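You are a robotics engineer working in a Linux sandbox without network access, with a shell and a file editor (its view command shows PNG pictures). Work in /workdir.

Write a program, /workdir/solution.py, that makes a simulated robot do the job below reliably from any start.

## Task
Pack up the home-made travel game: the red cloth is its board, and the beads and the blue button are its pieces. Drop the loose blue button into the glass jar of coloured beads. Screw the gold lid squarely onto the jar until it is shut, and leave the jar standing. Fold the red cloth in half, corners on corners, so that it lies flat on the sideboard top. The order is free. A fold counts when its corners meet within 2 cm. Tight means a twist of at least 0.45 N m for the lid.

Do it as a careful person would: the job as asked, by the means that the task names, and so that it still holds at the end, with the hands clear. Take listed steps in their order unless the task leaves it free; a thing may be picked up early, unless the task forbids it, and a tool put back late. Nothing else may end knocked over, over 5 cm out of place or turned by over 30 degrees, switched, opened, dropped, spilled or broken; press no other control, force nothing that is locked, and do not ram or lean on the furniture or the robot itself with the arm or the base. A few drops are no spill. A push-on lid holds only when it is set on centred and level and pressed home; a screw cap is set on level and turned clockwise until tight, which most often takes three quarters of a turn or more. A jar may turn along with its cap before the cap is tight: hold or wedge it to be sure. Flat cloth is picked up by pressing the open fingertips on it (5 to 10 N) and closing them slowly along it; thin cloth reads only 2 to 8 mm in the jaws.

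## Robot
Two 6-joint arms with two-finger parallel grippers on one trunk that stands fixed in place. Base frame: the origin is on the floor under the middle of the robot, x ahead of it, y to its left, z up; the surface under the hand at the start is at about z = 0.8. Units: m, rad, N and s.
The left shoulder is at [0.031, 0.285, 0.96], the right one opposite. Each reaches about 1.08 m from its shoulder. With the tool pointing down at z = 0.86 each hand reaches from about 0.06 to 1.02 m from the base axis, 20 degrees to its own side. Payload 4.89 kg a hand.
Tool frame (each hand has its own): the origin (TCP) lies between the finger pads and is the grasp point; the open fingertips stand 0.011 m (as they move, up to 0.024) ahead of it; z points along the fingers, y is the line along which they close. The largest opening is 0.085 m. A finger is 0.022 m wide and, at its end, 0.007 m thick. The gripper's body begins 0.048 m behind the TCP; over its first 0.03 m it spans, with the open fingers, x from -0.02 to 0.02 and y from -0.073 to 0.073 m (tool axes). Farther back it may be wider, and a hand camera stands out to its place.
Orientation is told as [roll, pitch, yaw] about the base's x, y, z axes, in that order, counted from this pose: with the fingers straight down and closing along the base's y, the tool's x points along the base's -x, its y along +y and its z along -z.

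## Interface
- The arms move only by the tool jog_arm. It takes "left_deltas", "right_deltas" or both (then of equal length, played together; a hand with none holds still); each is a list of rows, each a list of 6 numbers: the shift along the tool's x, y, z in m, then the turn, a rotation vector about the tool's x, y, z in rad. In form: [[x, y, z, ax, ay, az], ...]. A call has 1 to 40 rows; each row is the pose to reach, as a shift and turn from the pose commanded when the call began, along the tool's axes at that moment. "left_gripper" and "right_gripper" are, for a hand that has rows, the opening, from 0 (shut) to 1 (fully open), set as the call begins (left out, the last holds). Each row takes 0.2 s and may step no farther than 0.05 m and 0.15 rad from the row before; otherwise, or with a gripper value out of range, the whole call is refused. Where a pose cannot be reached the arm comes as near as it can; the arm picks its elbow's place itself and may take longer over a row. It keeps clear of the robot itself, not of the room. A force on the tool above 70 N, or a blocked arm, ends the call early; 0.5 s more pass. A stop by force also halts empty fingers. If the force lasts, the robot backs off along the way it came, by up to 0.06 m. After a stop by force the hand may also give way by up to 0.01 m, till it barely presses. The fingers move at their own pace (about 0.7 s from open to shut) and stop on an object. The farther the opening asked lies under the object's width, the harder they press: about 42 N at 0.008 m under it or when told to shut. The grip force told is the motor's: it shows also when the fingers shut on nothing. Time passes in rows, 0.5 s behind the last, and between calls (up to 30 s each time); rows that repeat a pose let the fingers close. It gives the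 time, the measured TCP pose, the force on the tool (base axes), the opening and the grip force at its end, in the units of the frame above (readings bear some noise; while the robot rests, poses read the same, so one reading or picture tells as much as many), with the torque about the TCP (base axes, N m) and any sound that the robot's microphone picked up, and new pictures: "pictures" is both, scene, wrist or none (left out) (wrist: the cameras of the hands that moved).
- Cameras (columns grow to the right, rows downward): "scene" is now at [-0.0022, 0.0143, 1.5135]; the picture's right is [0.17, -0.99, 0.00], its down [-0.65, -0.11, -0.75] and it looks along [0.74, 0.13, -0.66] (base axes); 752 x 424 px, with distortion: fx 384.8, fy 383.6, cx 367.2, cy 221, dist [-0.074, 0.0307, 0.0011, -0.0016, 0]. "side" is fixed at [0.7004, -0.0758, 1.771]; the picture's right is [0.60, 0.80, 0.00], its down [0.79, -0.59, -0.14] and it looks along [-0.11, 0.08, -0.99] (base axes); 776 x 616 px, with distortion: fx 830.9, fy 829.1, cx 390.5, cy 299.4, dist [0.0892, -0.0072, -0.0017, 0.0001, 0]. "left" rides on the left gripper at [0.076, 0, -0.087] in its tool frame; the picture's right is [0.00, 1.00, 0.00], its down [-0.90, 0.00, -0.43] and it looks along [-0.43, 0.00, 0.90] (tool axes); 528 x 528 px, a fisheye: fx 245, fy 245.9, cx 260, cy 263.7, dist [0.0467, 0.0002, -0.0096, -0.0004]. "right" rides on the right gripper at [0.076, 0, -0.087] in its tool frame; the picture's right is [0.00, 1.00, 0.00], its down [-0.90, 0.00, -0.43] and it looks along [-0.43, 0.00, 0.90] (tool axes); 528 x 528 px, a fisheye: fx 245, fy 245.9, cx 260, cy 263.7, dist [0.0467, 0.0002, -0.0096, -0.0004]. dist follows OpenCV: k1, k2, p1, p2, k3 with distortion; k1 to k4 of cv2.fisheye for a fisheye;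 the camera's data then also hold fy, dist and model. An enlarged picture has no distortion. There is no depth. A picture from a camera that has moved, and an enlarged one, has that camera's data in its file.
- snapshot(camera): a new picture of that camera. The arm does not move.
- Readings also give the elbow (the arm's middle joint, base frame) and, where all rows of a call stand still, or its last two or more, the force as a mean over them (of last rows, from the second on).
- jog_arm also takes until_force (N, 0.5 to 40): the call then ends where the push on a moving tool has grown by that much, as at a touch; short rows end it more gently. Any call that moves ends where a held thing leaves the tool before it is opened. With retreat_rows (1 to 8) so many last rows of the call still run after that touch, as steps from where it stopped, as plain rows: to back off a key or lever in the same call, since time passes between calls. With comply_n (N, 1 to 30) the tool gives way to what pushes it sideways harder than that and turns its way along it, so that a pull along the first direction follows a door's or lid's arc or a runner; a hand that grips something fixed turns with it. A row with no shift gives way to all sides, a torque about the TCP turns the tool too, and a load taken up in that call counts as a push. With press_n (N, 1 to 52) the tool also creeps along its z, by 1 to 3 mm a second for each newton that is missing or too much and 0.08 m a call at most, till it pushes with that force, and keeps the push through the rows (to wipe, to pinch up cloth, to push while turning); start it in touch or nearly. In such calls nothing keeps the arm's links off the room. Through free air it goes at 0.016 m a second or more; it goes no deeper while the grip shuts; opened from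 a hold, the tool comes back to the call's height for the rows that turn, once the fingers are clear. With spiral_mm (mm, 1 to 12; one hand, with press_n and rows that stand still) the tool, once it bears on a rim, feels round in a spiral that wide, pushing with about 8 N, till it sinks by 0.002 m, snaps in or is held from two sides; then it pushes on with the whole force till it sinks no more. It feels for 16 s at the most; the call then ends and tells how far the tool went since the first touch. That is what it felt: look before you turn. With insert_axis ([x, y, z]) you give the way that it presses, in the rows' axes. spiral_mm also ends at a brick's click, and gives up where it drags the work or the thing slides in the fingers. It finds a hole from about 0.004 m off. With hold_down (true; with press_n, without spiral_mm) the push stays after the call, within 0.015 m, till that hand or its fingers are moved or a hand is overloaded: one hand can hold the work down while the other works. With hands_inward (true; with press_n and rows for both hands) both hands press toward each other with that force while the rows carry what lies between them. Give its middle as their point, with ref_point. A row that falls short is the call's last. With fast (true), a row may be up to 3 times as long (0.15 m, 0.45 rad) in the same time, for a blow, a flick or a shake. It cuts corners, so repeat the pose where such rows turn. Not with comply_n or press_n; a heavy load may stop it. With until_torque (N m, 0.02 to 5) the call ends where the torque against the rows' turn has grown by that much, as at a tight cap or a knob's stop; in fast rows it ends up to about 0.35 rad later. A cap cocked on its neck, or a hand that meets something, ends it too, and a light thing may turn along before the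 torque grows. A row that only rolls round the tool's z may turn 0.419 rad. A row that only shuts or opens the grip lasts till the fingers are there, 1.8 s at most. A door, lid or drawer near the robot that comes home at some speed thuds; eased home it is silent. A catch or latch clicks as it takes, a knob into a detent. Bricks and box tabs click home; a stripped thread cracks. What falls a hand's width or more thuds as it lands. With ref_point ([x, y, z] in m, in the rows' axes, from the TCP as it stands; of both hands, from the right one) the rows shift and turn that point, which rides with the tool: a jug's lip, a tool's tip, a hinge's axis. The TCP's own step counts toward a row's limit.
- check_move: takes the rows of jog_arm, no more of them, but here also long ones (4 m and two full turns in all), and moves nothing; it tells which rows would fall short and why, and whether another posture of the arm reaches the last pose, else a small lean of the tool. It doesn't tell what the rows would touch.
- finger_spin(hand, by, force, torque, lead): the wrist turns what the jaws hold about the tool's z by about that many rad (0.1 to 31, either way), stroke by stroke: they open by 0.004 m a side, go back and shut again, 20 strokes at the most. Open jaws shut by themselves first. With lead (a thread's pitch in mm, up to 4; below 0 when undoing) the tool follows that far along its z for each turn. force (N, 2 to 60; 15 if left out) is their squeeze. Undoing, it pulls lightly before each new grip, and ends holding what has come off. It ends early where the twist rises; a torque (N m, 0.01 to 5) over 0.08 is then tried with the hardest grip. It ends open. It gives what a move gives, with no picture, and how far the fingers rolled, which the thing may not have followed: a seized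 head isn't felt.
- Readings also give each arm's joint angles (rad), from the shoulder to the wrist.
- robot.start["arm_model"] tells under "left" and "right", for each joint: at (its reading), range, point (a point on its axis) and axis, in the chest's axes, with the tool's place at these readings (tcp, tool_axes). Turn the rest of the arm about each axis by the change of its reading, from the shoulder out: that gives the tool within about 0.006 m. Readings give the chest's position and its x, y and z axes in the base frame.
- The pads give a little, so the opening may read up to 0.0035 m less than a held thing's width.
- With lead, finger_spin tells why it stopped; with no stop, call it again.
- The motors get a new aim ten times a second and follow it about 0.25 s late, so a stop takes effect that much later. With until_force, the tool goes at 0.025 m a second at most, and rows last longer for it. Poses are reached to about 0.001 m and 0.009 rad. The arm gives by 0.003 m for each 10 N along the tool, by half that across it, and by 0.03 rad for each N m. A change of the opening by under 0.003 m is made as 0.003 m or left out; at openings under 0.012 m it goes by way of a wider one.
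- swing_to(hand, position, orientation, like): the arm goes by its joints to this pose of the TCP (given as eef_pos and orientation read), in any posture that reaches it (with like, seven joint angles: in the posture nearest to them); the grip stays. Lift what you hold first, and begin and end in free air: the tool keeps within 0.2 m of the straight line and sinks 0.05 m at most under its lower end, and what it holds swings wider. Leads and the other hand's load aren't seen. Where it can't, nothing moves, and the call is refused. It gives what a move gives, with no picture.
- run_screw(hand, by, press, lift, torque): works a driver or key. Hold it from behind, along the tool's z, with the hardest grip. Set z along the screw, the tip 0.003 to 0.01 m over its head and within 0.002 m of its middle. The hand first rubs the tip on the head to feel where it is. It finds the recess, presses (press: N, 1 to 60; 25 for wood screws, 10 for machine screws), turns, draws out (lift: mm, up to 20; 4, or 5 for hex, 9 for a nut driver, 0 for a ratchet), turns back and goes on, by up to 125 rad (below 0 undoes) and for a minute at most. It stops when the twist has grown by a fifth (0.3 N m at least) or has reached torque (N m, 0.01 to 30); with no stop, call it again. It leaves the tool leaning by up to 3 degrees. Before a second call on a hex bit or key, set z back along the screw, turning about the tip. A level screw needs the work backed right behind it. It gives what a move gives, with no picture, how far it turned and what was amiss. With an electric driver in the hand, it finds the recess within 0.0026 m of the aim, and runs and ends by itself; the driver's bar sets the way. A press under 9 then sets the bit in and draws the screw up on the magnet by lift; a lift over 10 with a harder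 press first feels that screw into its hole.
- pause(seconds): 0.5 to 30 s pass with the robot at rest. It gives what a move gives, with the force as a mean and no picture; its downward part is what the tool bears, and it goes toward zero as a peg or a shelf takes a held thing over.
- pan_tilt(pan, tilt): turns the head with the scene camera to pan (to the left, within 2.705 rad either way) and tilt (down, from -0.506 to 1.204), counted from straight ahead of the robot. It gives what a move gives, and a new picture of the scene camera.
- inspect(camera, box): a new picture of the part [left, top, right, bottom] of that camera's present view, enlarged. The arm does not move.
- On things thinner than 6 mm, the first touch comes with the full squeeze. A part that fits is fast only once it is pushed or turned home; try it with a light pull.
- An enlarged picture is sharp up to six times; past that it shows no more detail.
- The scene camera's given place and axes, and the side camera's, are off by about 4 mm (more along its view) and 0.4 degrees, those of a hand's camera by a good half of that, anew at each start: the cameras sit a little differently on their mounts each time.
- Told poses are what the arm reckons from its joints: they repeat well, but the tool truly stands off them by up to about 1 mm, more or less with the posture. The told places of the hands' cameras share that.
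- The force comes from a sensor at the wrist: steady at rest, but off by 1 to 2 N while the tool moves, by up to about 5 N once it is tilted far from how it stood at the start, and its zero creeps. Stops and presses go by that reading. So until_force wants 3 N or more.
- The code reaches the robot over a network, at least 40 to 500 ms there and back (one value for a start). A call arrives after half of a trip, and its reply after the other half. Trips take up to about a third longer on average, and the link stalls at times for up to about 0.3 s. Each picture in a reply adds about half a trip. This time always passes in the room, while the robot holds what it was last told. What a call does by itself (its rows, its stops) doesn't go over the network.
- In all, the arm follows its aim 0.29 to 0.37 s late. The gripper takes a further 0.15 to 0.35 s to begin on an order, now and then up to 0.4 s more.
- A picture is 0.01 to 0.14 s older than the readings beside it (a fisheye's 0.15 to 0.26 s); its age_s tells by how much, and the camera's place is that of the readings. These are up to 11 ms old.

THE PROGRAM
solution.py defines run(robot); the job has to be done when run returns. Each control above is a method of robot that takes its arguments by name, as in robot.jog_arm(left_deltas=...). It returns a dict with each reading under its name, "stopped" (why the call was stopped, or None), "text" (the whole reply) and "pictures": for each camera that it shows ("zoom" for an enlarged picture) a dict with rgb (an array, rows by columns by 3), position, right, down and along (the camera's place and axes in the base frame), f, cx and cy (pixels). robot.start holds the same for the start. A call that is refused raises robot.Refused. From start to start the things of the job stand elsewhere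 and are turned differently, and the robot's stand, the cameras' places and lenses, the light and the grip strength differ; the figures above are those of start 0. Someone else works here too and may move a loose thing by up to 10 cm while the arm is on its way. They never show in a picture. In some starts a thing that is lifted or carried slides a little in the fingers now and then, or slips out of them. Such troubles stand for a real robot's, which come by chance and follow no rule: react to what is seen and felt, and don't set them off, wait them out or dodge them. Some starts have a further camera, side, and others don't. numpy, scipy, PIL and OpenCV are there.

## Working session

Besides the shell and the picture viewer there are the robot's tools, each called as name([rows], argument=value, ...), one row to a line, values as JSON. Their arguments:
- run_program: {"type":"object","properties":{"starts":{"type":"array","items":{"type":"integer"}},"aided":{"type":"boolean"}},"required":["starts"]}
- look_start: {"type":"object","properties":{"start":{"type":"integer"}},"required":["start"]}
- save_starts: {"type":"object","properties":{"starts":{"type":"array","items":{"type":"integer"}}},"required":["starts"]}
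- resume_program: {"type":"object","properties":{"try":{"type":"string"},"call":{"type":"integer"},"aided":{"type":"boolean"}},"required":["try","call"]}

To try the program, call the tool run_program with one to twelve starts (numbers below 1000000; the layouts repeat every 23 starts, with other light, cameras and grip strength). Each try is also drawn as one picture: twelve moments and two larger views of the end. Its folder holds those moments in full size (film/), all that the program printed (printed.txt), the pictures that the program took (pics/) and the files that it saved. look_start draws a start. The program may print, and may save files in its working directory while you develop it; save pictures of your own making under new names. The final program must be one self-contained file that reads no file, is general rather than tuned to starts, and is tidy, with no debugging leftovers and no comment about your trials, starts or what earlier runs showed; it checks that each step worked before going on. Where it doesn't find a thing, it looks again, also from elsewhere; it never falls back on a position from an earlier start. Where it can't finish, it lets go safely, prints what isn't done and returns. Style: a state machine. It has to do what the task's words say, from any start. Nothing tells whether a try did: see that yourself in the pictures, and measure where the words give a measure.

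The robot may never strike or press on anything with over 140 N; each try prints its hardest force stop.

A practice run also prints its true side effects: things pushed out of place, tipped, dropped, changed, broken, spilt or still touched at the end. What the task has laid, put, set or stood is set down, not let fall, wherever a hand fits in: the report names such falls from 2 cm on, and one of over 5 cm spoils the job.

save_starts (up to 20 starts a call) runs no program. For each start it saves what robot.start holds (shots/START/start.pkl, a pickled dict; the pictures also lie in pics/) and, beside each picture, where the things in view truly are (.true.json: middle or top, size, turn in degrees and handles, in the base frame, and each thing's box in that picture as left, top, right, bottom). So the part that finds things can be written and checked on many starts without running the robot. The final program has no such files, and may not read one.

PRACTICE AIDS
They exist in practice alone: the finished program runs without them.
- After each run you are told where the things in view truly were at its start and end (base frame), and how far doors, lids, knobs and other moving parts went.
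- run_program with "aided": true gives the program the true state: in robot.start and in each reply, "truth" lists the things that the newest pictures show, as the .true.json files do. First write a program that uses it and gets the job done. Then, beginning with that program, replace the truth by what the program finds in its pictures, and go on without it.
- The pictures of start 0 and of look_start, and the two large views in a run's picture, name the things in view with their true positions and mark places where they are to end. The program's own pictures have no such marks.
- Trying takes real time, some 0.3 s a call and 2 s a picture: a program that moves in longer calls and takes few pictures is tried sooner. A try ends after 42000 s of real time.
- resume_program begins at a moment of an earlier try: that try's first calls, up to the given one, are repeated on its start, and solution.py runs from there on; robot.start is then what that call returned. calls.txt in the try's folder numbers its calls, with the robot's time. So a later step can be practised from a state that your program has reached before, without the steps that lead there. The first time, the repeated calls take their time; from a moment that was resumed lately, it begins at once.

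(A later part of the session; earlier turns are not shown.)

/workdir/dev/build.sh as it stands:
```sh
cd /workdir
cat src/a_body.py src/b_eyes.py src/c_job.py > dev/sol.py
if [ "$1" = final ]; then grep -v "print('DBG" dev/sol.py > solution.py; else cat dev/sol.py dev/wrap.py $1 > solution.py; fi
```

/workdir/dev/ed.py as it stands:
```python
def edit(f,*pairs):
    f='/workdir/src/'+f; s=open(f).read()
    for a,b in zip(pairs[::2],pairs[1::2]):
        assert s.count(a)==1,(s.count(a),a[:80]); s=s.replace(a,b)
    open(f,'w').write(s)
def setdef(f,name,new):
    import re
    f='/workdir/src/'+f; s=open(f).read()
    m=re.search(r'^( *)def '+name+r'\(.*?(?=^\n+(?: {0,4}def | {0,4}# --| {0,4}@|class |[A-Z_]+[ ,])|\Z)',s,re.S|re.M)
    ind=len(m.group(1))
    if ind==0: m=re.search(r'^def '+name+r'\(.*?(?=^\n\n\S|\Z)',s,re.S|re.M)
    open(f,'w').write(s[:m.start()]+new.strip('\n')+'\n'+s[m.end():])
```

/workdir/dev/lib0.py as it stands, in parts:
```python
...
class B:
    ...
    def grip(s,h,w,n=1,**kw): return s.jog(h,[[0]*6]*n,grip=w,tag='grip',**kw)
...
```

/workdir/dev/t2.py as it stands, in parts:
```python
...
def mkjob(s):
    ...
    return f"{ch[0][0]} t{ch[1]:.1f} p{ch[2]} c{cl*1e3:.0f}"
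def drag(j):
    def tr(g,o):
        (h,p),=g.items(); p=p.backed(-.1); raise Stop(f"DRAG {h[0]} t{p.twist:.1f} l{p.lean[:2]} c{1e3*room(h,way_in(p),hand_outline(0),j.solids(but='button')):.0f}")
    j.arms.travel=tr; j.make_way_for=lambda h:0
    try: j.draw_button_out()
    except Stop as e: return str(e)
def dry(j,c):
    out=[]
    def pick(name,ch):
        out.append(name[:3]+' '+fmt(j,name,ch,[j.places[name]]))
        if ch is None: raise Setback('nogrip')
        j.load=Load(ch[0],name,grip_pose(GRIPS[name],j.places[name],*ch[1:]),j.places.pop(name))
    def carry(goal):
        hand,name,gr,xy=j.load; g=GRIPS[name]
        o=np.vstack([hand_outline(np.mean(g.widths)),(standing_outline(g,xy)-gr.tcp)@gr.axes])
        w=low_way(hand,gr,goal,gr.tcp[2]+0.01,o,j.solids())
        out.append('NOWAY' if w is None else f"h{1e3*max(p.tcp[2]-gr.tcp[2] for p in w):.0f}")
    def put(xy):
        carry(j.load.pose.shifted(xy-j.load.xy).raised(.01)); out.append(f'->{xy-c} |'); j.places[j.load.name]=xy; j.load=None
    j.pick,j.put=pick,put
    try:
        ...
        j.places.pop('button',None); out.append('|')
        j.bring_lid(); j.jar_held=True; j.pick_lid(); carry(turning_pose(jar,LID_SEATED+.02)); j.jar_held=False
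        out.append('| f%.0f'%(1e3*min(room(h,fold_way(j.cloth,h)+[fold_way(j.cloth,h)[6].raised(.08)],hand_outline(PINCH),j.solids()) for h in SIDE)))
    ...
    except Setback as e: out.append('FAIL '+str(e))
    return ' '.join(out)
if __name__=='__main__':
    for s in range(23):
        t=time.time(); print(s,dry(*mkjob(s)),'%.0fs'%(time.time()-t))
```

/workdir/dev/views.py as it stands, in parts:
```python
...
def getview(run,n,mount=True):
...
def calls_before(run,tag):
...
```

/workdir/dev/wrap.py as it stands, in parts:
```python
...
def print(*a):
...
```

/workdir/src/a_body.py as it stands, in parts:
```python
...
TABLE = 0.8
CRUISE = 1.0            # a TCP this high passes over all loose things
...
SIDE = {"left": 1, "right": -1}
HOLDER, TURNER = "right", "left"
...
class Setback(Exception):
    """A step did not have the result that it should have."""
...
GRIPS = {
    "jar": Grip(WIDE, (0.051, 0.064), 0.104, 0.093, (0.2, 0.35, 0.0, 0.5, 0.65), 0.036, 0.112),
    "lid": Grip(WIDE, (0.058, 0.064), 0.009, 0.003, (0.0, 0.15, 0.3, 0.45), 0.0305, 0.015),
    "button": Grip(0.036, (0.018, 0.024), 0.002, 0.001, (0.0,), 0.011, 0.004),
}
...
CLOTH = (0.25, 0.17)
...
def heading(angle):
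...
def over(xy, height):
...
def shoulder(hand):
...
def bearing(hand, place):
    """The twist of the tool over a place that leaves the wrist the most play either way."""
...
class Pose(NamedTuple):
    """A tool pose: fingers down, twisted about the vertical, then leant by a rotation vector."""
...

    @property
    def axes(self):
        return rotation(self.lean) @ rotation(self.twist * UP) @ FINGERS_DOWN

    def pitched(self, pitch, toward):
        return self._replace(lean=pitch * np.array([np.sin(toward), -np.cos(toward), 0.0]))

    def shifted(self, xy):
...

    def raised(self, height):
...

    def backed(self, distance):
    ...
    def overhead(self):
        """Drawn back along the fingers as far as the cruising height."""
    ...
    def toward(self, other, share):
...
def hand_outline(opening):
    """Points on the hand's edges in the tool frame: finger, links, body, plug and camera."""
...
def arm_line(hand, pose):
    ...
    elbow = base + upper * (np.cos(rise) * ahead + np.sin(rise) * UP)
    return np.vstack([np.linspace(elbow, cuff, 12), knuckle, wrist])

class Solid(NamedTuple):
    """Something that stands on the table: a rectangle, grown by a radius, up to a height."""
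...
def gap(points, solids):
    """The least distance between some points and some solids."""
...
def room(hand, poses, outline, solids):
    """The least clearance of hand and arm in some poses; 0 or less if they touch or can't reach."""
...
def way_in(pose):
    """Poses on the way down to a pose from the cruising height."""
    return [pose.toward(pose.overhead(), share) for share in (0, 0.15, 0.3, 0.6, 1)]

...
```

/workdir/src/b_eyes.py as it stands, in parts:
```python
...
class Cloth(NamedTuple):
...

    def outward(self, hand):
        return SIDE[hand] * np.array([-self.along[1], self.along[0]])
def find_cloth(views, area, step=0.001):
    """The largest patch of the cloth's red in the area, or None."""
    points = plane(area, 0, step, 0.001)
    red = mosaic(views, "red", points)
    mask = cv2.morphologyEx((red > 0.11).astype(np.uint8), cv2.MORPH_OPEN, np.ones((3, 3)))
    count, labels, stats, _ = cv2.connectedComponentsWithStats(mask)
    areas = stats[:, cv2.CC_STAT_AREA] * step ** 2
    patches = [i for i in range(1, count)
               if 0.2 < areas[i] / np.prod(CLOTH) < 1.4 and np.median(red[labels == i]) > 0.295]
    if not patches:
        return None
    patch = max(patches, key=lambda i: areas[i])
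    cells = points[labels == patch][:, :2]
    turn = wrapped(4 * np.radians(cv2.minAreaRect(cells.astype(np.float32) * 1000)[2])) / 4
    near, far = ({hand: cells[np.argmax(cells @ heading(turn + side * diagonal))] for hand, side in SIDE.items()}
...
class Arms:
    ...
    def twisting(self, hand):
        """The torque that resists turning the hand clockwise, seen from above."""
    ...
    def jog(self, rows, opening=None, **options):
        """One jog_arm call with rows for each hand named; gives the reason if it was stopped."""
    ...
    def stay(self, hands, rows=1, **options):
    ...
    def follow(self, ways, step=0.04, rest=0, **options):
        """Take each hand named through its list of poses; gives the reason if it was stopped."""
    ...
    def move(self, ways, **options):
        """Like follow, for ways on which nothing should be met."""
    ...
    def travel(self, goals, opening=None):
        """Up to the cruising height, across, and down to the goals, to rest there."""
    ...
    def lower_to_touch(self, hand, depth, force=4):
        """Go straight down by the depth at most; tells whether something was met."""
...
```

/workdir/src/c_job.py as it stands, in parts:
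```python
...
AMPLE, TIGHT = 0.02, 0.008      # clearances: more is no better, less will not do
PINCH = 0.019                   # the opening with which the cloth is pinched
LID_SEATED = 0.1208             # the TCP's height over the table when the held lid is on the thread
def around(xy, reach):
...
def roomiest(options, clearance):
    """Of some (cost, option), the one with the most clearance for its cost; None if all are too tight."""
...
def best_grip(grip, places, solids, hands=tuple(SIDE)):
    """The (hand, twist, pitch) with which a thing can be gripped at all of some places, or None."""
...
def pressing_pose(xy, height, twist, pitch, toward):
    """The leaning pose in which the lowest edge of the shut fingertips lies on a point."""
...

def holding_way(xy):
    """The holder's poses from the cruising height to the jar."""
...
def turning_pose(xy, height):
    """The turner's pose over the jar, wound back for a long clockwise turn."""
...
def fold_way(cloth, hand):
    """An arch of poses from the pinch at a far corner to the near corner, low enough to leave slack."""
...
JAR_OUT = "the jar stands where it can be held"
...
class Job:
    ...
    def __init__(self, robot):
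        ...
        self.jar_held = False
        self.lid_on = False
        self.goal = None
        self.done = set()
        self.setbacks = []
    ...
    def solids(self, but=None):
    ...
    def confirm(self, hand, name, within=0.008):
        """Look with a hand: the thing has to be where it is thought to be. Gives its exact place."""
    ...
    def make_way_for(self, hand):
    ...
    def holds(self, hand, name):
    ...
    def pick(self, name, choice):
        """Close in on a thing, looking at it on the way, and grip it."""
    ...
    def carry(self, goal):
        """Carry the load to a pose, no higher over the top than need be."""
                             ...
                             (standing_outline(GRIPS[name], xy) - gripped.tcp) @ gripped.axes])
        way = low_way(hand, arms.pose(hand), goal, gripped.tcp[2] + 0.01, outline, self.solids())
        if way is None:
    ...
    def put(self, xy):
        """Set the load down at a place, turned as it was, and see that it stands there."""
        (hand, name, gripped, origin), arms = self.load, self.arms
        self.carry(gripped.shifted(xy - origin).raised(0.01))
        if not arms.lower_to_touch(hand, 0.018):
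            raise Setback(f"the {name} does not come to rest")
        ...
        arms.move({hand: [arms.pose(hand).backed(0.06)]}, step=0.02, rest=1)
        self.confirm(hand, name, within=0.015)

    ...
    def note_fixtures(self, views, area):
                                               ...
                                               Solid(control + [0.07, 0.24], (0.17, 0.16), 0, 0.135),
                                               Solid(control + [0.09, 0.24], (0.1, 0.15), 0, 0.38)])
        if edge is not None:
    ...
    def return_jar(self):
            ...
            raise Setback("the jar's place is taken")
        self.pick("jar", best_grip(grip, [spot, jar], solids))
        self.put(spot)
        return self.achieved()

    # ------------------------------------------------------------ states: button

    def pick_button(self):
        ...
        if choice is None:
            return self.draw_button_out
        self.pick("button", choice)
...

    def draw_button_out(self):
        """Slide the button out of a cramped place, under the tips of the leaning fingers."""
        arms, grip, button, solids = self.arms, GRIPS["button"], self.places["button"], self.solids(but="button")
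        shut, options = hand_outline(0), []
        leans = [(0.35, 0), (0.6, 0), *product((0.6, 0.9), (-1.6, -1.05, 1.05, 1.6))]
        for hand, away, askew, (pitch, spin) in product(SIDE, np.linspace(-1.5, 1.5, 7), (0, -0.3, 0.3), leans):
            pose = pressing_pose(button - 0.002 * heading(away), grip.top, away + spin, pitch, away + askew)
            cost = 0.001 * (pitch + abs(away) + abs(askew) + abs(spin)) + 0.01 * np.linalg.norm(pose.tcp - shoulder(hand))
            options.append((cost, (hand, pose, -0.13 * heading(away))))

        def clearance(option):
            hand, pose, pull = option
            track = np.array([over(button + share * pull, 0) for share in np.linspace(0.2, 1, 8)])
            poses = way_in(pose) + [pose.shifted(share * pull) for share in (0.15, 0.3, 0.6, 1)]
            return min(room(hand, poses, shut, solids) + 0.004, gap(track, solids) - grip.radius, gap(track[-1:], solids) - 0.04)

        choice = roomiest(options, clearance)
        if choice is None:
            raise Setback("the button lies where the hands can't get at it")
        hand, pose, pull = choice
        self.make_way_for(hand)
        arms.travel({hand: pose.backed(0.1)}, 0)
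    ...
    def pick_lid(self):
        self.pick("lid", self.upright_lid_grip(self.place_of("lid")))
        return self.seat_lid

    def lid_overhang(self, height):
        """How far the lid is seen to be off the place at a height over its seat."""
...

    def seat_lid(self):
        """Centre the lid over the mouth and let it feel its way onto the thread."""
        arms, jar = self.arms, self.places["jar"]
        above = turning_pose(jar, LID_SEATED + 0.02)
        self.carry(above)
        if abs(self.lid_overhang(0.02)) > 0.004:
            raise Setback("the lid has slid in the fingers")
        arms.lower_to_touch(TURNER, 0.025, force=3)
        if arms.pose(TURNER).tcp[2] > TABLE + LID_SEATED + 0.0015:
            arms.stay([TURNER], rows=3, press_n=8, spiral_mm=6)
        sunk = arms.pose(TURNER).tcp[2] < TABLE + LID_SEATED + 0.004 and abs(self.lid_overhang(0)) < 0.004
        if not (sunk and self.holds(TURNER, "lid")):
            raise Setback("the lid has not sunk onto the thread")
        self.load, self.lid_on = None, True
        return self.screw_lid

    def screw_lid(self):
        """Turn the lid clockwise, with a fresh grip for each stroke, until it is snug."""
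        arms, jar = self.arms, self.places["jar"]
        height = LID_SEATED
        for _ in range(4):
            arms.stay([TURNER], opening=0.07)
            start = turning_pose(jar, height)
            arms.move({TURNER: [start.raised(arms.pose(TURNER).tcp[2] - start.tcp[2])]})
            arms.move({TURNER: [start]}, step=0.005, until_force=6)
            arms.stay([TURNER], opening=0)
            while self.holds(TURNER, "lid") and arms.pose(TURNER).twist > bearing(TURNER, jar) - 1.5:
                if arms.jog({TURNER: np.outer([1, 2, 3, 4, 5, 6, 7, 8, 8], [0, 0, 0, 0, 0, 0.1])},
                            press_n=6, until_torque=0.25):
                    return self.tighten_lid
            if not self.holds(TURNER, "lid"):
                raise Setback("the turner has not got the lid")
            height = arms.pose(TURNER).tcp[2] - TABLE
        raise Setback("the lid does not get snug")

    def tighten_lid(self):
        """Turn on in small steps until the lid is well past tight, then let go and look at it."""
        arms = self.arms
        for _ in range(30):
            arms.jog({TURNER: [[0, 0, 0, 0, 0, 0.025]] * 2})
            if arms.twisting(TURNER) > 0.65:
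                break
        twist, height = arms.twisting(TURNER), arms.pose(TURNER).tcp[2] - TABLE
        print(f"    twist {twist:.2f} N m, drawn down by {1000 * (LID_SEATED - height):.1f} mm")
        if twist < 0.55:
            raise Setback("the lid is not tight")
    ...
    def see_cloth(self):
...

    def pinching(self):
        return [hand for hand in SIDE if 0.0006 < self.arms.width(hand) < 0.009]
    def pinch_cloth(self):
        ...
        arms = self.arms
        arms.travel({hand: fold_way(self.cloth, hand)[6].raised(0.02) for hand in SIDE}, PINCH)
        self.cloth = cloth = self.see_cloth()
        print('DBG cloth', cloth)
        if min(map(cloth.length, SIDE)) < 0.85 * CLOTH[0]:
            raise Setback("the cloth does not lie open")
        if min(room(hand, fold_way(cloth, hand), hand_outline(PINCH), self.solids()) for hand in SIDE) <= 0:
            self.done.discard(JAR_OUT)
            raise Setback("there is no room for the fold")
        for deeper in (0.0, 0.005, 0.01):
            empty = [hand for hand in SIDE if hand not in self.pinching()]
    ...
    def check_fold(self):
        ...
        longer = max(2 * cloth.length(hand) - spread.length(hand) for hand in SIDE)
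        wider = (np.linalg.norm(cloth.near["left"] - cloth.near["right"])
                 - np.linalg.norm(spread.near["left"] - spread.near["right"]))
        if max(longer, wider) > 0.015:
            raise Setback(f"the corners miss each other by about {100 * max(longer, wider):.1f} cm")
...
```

View /tmp/m.png

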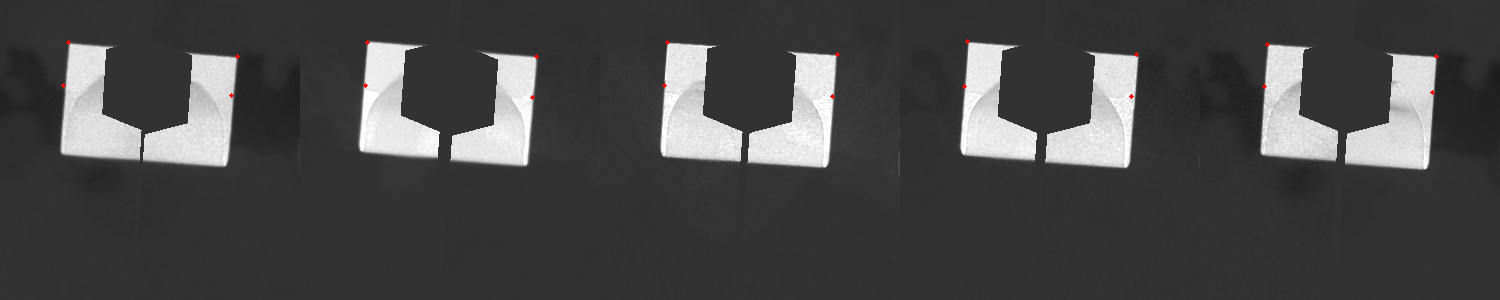

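```bash
cd /workdir/dev && grep -h 'DBG overhang' ../runs/014_*/log.txt | awk '{printf "%s:%.4f ",$3,$4}'; python3 - <<'E'
from ed import *
edit('a_body.py','np.linspace(elbow, cuff, 12), knuckle, wrist]','np.linspace(elbow, cuff, 12), cuff - 0.025 * inward, knuckle, wrist]')
edit('b_eyes.py','''    count, labels, stats, _ = cv2.connectedComponentsWithStats(mask)
    areas = stats[:, cv2.CC_STAT_AREA] * step ** 2
    patches = [i for i in range(1, count)
               if 0.2 < areas[i] / np.prod(CLOTH) < 1.4 and np.median(red[labels == i]) > 0.295]
    if not patches:
        return None
    patch = max(patches, key=lambda i: areas[i])
    cells = points[labels == patch][:, :2]
''','''    count, labels = cv2.connectedComponents(cv2.dilate(mask, np.ones((int(0.04 / step),) * 2)))
    patches = [patch for patch in (mask * labels == label for label in range(1, count))
               if 0.15 < patch.sum() * step ** 2 / np.prod(CLOTH) < 1.4 and np.median(red[patch]) > 0.295]
    if not patches:
        return None
    cells = points[max(patches, key=np.sum)][:, :2]
''','''    mask = cv2.morphologyEx((red > 0.11).astype(np.uint8), cv2.MORPH_OPEN, np.ones((3, 3)))
''','''    mask = cv2.morphologyEx((red > 0.11).astype(np.uint8), cv2.MORPH_OPEN, np.ones((3, 3)))
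    _, labels, stats, _ = cv2.connectedComponentsWithStats(mask)
    mask[stats[labels, cv2.CC_STAT_AREA] * step ** 2 < 0.04 * np.prod(CLOTH)] = 0
''','''"""The largest patch of the cloth's red in the area, or None."""''','''"""The largest patch of the cloth's red in the area, or None. Fingers may split it in the views."""''',
'''    def outward(self, hand):''','''    @property
    def width(self):
        return np.linalg.norm(self.near["left"] - self.near["right"])

    def outward(self, hand):''')
edit('c_job.py','''                                               Solid(control + [0.09, 0.24], (0.1, 0.15), 0, 0.38)])''',
'''                                               Solid(control + [0.14, 0.236], (0.05, 0.152), 0, 0.29),
                                               Solid(control + [0.035, 0.236], (0.06, 0.152), 0, 0.39)])''',
'gripped.tcp[2] + 0.01, outline','gripped.tcp[2] + CARRYING, outline',
'''.raised(0.01))
        if not arms.lower_to_touch(hand, 0.018):''','''.raised(CARRYING))
        if not arms.lower_to_touch(hand, CARRYING + 0.02):''',
'within=0.015)','within=0.03)',
'''PINCH = 0.019 ''','''CARRYING = 0.025                # a load this high stays off the top even if it slides in the fingers
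PINCH = 0.019 ''',
'''        self.pick("jar", best_grip(grip, [spot, jar], solids))
        self.put(spot)
''','''        self.pick("jar", best_grip(grip, [spot, jar], solids))
        self.put(spot)
        if np.linalg.norm(self.places["jar"] - self.jar_home) > 0.03:
            raise Setback("the jar stands beside its place")
''',
'''        arms.travel({hand: fold_way(self.cloth, hand)[6].raised(0.02) for hand in SIDE}, PINCH)
        self.cloth = cloth = self.see_cloth()
        print('DBG cloth', cloth)
        if min(map(cloth.length, SIDE)) < 0.85 * CLOTH[0]:
            raise Setback("the cloth does not lie open")
        if min(room(hand, fold_way(cloth, hand), hand_outline(PINCH), self.solids()) for hand in SIDE) <= 0:
            self.done.discard(JAR_OUT)
            raise Setback("there is no room for the fold")
''','''        self.check_spread()
        arms.travel({hand: fold_way(self.cloth, hand)[6].raised(0.02) for hand in SIDE}, PINCH)
        self.cloth = cloth = self.see_cloth()
        print('DBG cloth', cloth)
        self.check_spread()
''',
'''    def pinching(self):''','''    def check_spread(self):
        cloth = self.cloth
        if min(map(cloth.length, SIDE)) * cloth.width < 0.8 * np.prod(CLOTH):
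            raise Setback("the cloth does not lie open")
        if min(room(hand, fold_way(cloth, hand), hand_outline(PINCH), self.solids()) for hand in SIDE) <= 0:
            self.done.discard(JAR_OUT)
            raise Setback("there is no room for the fold")

    def pinching(self):''',
'''        wider = (np.linalg.norm(cloth.near["left"] - cloth.near["right"])
                 - np.linalg.norm(spread.near["left"] - spread.near["right"]))
''','''        wider = cloth.width - spread.width
''')
setdef('c_job.py','draw_button_out','''
    def draw_button_out(self):
        """Slide the button out of a cramped place, under the tips of the leaning fingers."""
        arms, button = self.arms, self.places["button"]
        choice = best_pull(GRIPS["button"], button, self.solids(but="button"))
        if choice is None:
            raise Setback("the button lies where the hands can't get at it")
        hand, pose, pull = choice
        self.make_way_for(hand)
        arms.travel({hand: pose.backed(0.1)}, 0)
        pose = pose.shifted(self.confirm(hand, "button") - button)
        arms.move({hand: [pose.raised(0.005)]}, step=0.01, until_force=6)
        arms.lower_to_touch(hand, 0.012, force=3)
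        pressed = arms.pose(hand).raised(-0.001)
        arms.move({hand: [pressed, pressed.shifted(pull), pressed.shifted(pull).raised(0.02)]}, step=0.008)
        self.places["button"] = button = button + pull
        twist = bearing(hand, button)
        arms.travel({hand: Pose(over(button, CRUISE - TABLE), twist).pitched(0.3, twist)})
        self.confirm(hand, "button", within=0.08)
        return self.pick_button
''')
edit('c_job.py','''def holding_way(xy):''','''def best_pull(grip, xy, solids):
    """The (hand, pose, shift) that slides a flat thing just far enough to be gripped, or None."""
    shut, options = hand_outline(0), []
    leans = [(0.35, 0), (0.6, 0), *product((0.6, 0.9), (-1.6, -1.05, 1.05, 1.6))]
    for away in np.linspace(-1.5, 1.5, 7):
        pull = next((-(distance + 0.012) * heading(away) for distance in np.arange(0.02, 0.15, 0.02)
                     if best_grip(grip, [xy - distance * heading(away)], solids)), None)
        for hand, askew, (pitch, spin) in product(SIDE, (0, -0.3, 0.3), [] if pull is None else leans):
            pose = pressing_pose(xy - 0.002 * heading(away), grip.top, away + spin, pitch, away + askew)
            awkward = pitch + abs(away) + abs(askew) + abs(spin)
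            options.append((0.001 * awkward + 0.01 * np.linalg.norm(pose.tcp - shoulder(hand)), (hand, pose, pull)))

    def clearance(option):
        hand, pose, pull = option
        track = np.array([over(xy + share * pull, 0) for share in np.linspace(0.25, 1, 7)])
        poses = way_in(pose) + [pose.shifted(share * pull) for share in (0.15, 0.3, 0.6, 1)]
        return min(room(hand, poses, shut, solids) + 0.004, gap(track, solids) - grip.radius)

    return roomiest(options, clearance)


def holding_way(xy):''')
setdef('c_job.py','seat_lid','''
    def seat_lid(self):
        """Centre the lid over the mouth and let it feel its way onto the thread."""
        arms = self.arms
        self.carry(turning_pose(self.places["jar"], LID_SEATED + 0.028))
        if abs(self.lid_overhang(0.028)) > 0.004:
            raise Setback("the lid has slid in the fingers")
        arms.lower_to_touch(TURNER, 0.033, force=3)
        if 0.0015 < self.lid_proud() < 0.012:
            arms.stay([TURNER], rows=3, press_n=8, spiral_mm=6)
        if not self.holds(TURNER, "lid") or abs(self.lid_proud()) > 0.003 or abs(self.lid_overhang(0)) > 0.0035:
            raise Setback("the lid has not sunk onto the thread")
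        self.load, self.lid_on = None, True
        return self.screw_lid
''')
edit('c_job.py','''    def lid_overhang(self''','''    def lid_proud(self):
        """How far the held lid is over its seat, going by the hand's height."""
        return self.arms.pose(TURNER).tcp[2] - TABLE - LID_SEATED

    def lid_overhang(self''')
E
sh build.sh; python3 - <<'E'
s=open('t2.py').read()
s=s.replace("gr.tcp[2]+0.01,","gr.tcp[2]+CARRYING,").replace(".raised(.01))",".raised(CARRYING))").replace("LID_SEATED+.02)","LID_SEATED+.028)")
a=s.index('def drag'); b=s.index('def dry')
s=s[:a]+'''def drag(j):
    ch=best_pull(GRIPS['button'],j.places['button'],j.solids(but='button'))
    if ch is None: return 'NODRAG'
    h,p,pull=ch; return f"DRAG {h[0]} t{p.twist:.1f} l{p.lean[:2]} {pull} c{1e3*room(h,way_in(p),hand_outline(0),j.solids(but='button')):.0f}"
'''+s[b:]
s=s.replace("    for s in range(23):\n        t=time.time(); print(s,dry(*mkjob(s)),'%.0fs'%(time.time()-t))","    from multiprocessing import Pool\n    for l in Pool(4).imap(one,range(23)): print(l)").replace("if __name__","def one(s):\n    t=time.time(); return f'{s} '+dry(*mkjob(s)).replace('->[-0.028  0.172]','')+' %.0fs'%(time.time()-t)\nif __name__")
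open('t2.py','w').write(s)
E
nproc; python3 t2.py; python3 t1.py | head -3;  python3 - <<'E'
from views import *
for r in ('014_start0','014_start5','014_start9','014_start10','014_start18'):
    n=calls_before(r,'    the cloth is not')[0]; vs=[getview(r,n-1),getview(r,n)]; T=np.array(vs[0].truth['red patch'][0])[:,:2]
    cl=find_cloth(vs,around(T.mean(0),.25)); print(cl.near['left']-T[3],cl.near['right']-T[0])
E
```

```text
0.02:0.0000 0:0.0000 0.02:0.0005 0:0.0010 0.02:0.0000 0:0.0010 0.02:-0.0035 0.02:0.0020 0:0.0035 0.02:0.0010 0:0.0005 0.02:0.0075 0.02:0.0010 0:0.0005 2
0 jar l t-0.3 p0.2 c88 h25  | but r t0.1 p0.0 c53 h145 | lid l t-0.2 p0.0 c36 h127 | f20 jar l t-0.3 p0.2 c33 h25 d0 7s
1 jar r t0.2 p0.35 c53 h25  | but r t-0.3 p0.0 c12 h145 | lid l t-0.1 p0.0 c40 h127 | f20 jar r t0.2 p0.35 c52 h25 d0 7s
2 jar r t0.2 p0.2 c73 h25  | but r t0.1 p0.0 c98 h145 | lid l t-0.2 p0.0 c16 h127 | f20 jar r t0.2 p0.2 c51 h25 d0 8s
3 jar r t0.3 p0.2 c43 h25  | DRAG r t-1.0 l[-0.387 -0.459] [-0.061  0.094] c22 | lid l t-0.1 p0.0 c48 h127 | f20 jar r t0.3 p0.2 c51 h25 d0 8s
4 jar l t-0.3 p0.2 c83 h25  | but r t0.1 p0.0 c12 h145 | lid l t-0.2 p0.0 c36 h127 | f21 jar l t-0.3 p0.2 c34 h25 d0 7s
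5 jar l t0.2 p0.35 c24 NOWAY  | but r t0.1 p0.0 c38 h145 | lid l t-0.6 p0.15 c28 h25 ->[0.125 0.151] | lid l t-0.2 p0.0 c26 h127 | f21 jar l t0.2 p0.35 c52 h25 d10 9s
6 jar r t0.2 p0.2 c33 h25  | but r t0.1 p0.0 c166 h145 | lid l t-0.2 p0.0 c16 h127 | f20 jar r t0.2 p0.2 c51 h25 d0 8s
7 jar l t-0.2 p0.2 c91 h25  | but r t0.4 p0.0 c256 h145 | lid l t-0.1 p0.0 c48 h127 | f20 jar l t-0.2 p0.2 c48 h25 d0 7s
8 jar r t0.3 p0.2 c82 h25  | DRAG r t-0.5 l[-0.288 -0.527] [-0.063  0.035] c18 | lid l t-0.2 p0.0 c16 h127 | f20 jar r t0.3 p0.2 c51 h25 d0 8s
9 jar l t-0.3 p0.2 c97 h25  | DRAG r t0.0 l[ 0.   -0.35] [-0.032 -0.   ] c38 | lid l t-0.1 p0.0 c40 h127 | f21 jar l t-0.3 p0.2 c36 h25 d0 6s
10 jar r t0.2 p0.2 c36 h25  | but r t0.0 p0.0 c12 h145 | lid l t0.3 p0.3 c53 h25 ->[0.125 0.151] | lid l t-0.2 p0.0 c26 h127 | f20 jar r t0.2 p0.2 c51 h25 d0 7s
11 jar r t0.1 p0.2 c56 h25  | but r t0.2 p0.0 c272 h145 | lid l t-0.1 p0.0 c40 h127 | f20 jar r t0.1 p0.2 c50 h25 d0 7s
12 jar r t0.2 p0.2 c54 h25  | DRAG r t0.0 l[ 0.  -0.6] [-0.032 -0.   ] c21 | lid l t-0.2 p0.0 c16 h127 | f21 jar r t0.2 p0.2 c50 h25 d0 7s
13 jar r t-0.6 p0.2 c23 h25  | but r t-0.2 p0.0 c25 h145 | lid l t-0.1 p0.0 c40 h127 | f20 jar r t-0.6 p0.2 c52 h25 d0 8s
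14 jar l t-0.3 p0.2 c86 h25  | but r t0.0 p0.0 c51 h145 | lid l t-0.1 p0.0 c49 h127 | f20 jar l t-0.3 p0.2 c48 h25 d0 7s
15 jar l t-0.3 p0.2 c94 h25  | DRAG r t0.0 l[ 0.  -0.6] [-0.052 -0.   ] c15 | lid l t-0.1 p0.0 c40 h127 | f21 jar l t-0.3 p0.2 c36 h25 d0 6s
16 jar l t-0.3 p0.2 c101 h25  | but r t-0.2 p0.0 c25 h145 | lid l t-0.1 p0.0 c40 h127 | f21 jar l t-0.3 p0.2 c35 h25 d0 8s
17 jar r t0.3 p0.2 c43 h25  | DRAG r t1.1 l[-0.179 -0.882] [-0.063  0.035] c8 | lid l t-0.2 p0.0 c36 h127 | f21 jar r t0.3 p0.2 c50 h25 d0 7s
18 jar l t-0.2 p0.2 c20 h25  | but r t0.0 p0.0 c21 h145 | lid l t-0.2 p0.0 c36 h127 | f21 jar l t-0.2 p0.2 c37 h25 d0 7s
19 jar r t0.3 p0.2 c68 h25  | but r t0.3 p0.0 c247 h145 | lid l t-0.2 p0.0 c36 h127 | f21 jar r t0.3 p0.2 c51 h25 d0 7s
20 jar r t0.3 p0.2 c77 h25  | but r t0.2 p0.0 c155 h145 | lid l t-0.1 p0.0 c40 h127 | f20 jar r t0.3 p0.2 c51 h25 d0 6s
21 jar l t-0.2 p0.35 c45 h25  | but r t0.1 p0.0 c52 h145 | lid l t-0.1 p0.0 c49 h127 | f20 jar l t-0.2 p0.35 c47 h25 d0 5s
22 jar l t-0.3 p0.2 c84 h25  | but r t-0.6 p0.0 c18 h145 | lid l t-0.1 p0.0 c48 h127 | f21 jar l t-0.3 p0.2 c46 h25 d0 5s
[8, 6, 3, 7, 14, 5, 4, 9, 10, 9, 5, 13, 14, 5, 2, 4, 2, 6, 0, 4, 14, 6, 1, 4, 10, 12, 0, 12, 4, 7, 4, 15]
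2 [-0.6 -0.7] [-0.9 -0.8] [-0.7 -0.6] [-1.4 -0.8] [ 6.  -2.5] [ 5. 10.] [3.5 0. ] [-0.5 -0.5] 1.7
3 [ 3.6 -2.4] [ 3.8 -2.4] [ 4.  -2.8] [ 2.6 -2.6] [ 8.5 -5. ] [10. 10.] [8.5 0. ] [ 3.5 -2.5] 1.6
[ 0.0005  -0.00125] [0.0005  0.00075]
[1.00000000e-03 2.91433544e-16] [-0.001  0.001]
[ 0.00125 -0.001  ] [2.50000000e-04 1.38777878e-16]
[0.00125 0.0005 ] [0.00025 0.0015 ]
[ 0.0005  -0.00125] [-0.0005   0.00075]
```

```bash
cd /workdir/dev && python3 - <<'E'
from ed import *
edit('a_body.py','''    """Poses on the way down to a pose from the cruising height."""
    return [pose.toward(pose.overhead(), share) for share in (0, 0.15, 0.3, 0.6, 1)]''',
'''    """Poses on the way down to a pose from the cruising height, and the one that lifts a load off it."""
    return [pose.toward(pose.overhead(), share) for share in (0, 0.15, 0.3, 0.6, 1)] + [pose.raised(CARRYING + 0.01)]''',
'''UP = np''','''CARRYING = 0.025        # a load this high stays off the top even if it slides in the fingers
UP = np''')
edit('c_job.py','''CARRYING = 0.025                # a load this high stays off the top even if it slides in the fingers
''','','awkward = pitch + abs(away) + abs(askew) + abs(spin)','awkward = pitch + abs(away) + abs(askew) + abs(spin) + 20 * np.linalg.norm(pull)')
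E
sh build.sh; python3 - <<'E'
from t2 import *
for s in (3,5,8,10,17,21): print(one(s))
E
```

```text
3 jar r t0.3 p0.2 c43 h25  | DRAG r t-1.1 l[-0.266 -0.86 ] [-0.052 -0.   ] c17 | lid l t-0.1 p0.0 c48 h127 | f20 jar r t0.3 p0.2 c51 h25 d0 4s
5 jar l t0.2 p0.5 c31 h25  | but r t0.1 p0.0 c38 h145 | lid l t-0.6 p0.15 c28 h25 ->[0.125 0.151] | lid l t-0.2 p0.0 c26 h127 | f21 jar l t0.2 p0.35 c52 h25 d10 4s
8 jar r t0.3 p0.2 c82 h25  | DRAG r t-0.5 l[-0.288 -0.527] [-0.063  0.035] c18 | lid l t-0.2 p0.0 c16 h127 | f20 jar r t0.3 p0.2 c51 h25 d0 4s
10 jar r t0.2 p0.2 c36 h25  | but r t0.0 p0.0 c12 h145 | lid l t0.3 p0.3 c53 h25 ->[0.125 0.151] | lid l t-0.2 p0.0 c26 h127 | f20 jar r t0.2 p0.2 c51 h25 d0 3s
17 jar r t0.3 p0.2 c43 h25  | DRAG r t1.1 l[-0.179 -0.882] [-0.063  0.035] c8 | lid l t-0.2 p0.0 c36 h127 | f21 jar r t0.3 p0.2 c50 h25 d0 3s
21 jar l t-0.2 p0.35 c45 h25  | but r t0.1 p0.0 c52 h145 | lid l t-0.1 p0.0 c49 h127 | f20 jar l t-0.2 p0.35 c47 h25 d0 3s
```

```bash
cd /workdir/dev && python3 - <<'E'
from ed import *
setdef('c_job.py','screw_lid','''
    def screw_lid(self):
        """Turn the lid clockwise, with a fresh grip for each stroke, until it is snug."""
        arms, jar = self.arms, self.places["jar"]
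        height, snug = LID_SEATED, False
        for _ in range(4):
            start = turning_pose(jar, height)
            arms.stay([TURNER], opening=0.07)
            arms.move({TURNER: [start.raised(arms.pose(TURNER).tcp[2] - start.tcp[2])]})
            arms.move({TURNER: [start]}, step=0.005, until_force=6)
            arms.stay([TURNER], opening=0)
            for _ in range(5):
                if not self.holds(TURNER, "lid"):
                    raise Setback("the turner has not got the lid")
                snug = snug or arms.jog({TURNER: np.outer([1, 2, 3, 4, 5, 6, 7, 8, 8], [0, 0, 0, 0, 0, 0.1])},
                                        press_n=6, until_torque=0.25)
            self.lid_turn += start.twist - arms.pose(TURNER).twist
            if snug:
                return self.tighten_lid if self.lid_turn > 2.0 else self.free_lid
            height = arms.pose(TURNER).tcp[2] - TABLE
        raise Setback("the lid does not get snug")

    def free_lid(self):
        """A lid that binds this early is cocked: turn it back until it lies loose on the neck."""
        pose = self.arms.pose(TURNER)
        self.arms.follow({TURNER: [pose._replace(twist=pose.twist + self.lid_turn + 0.4)]})
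        self.lid_turn = 0.0
        raise Setback("the lid was not square on the thread")
''')
edit('c_job.py','''        self.lid_on = False
''','''        self.lid_on = False
        self.lid_turn = 0.0
''','''        twist, height = arms.twisting(TURNER), arms.pose(TURNER).tcp[2] - TABLE
        print(f"    twist {twist:.2f} N m, drawn down by {1000 * (LID_SEATED - height):.1f} mm")
        if twist < 0.55:''','''        print(f"    {arms.twisting(TURNER):.2f} N m after {self.lid_turn / 2 / np.pi:.2f} turns")
        if arms.twisting(TURNER) < 0.55:''')
E
sh build.sh
```

```text
(no output)
```

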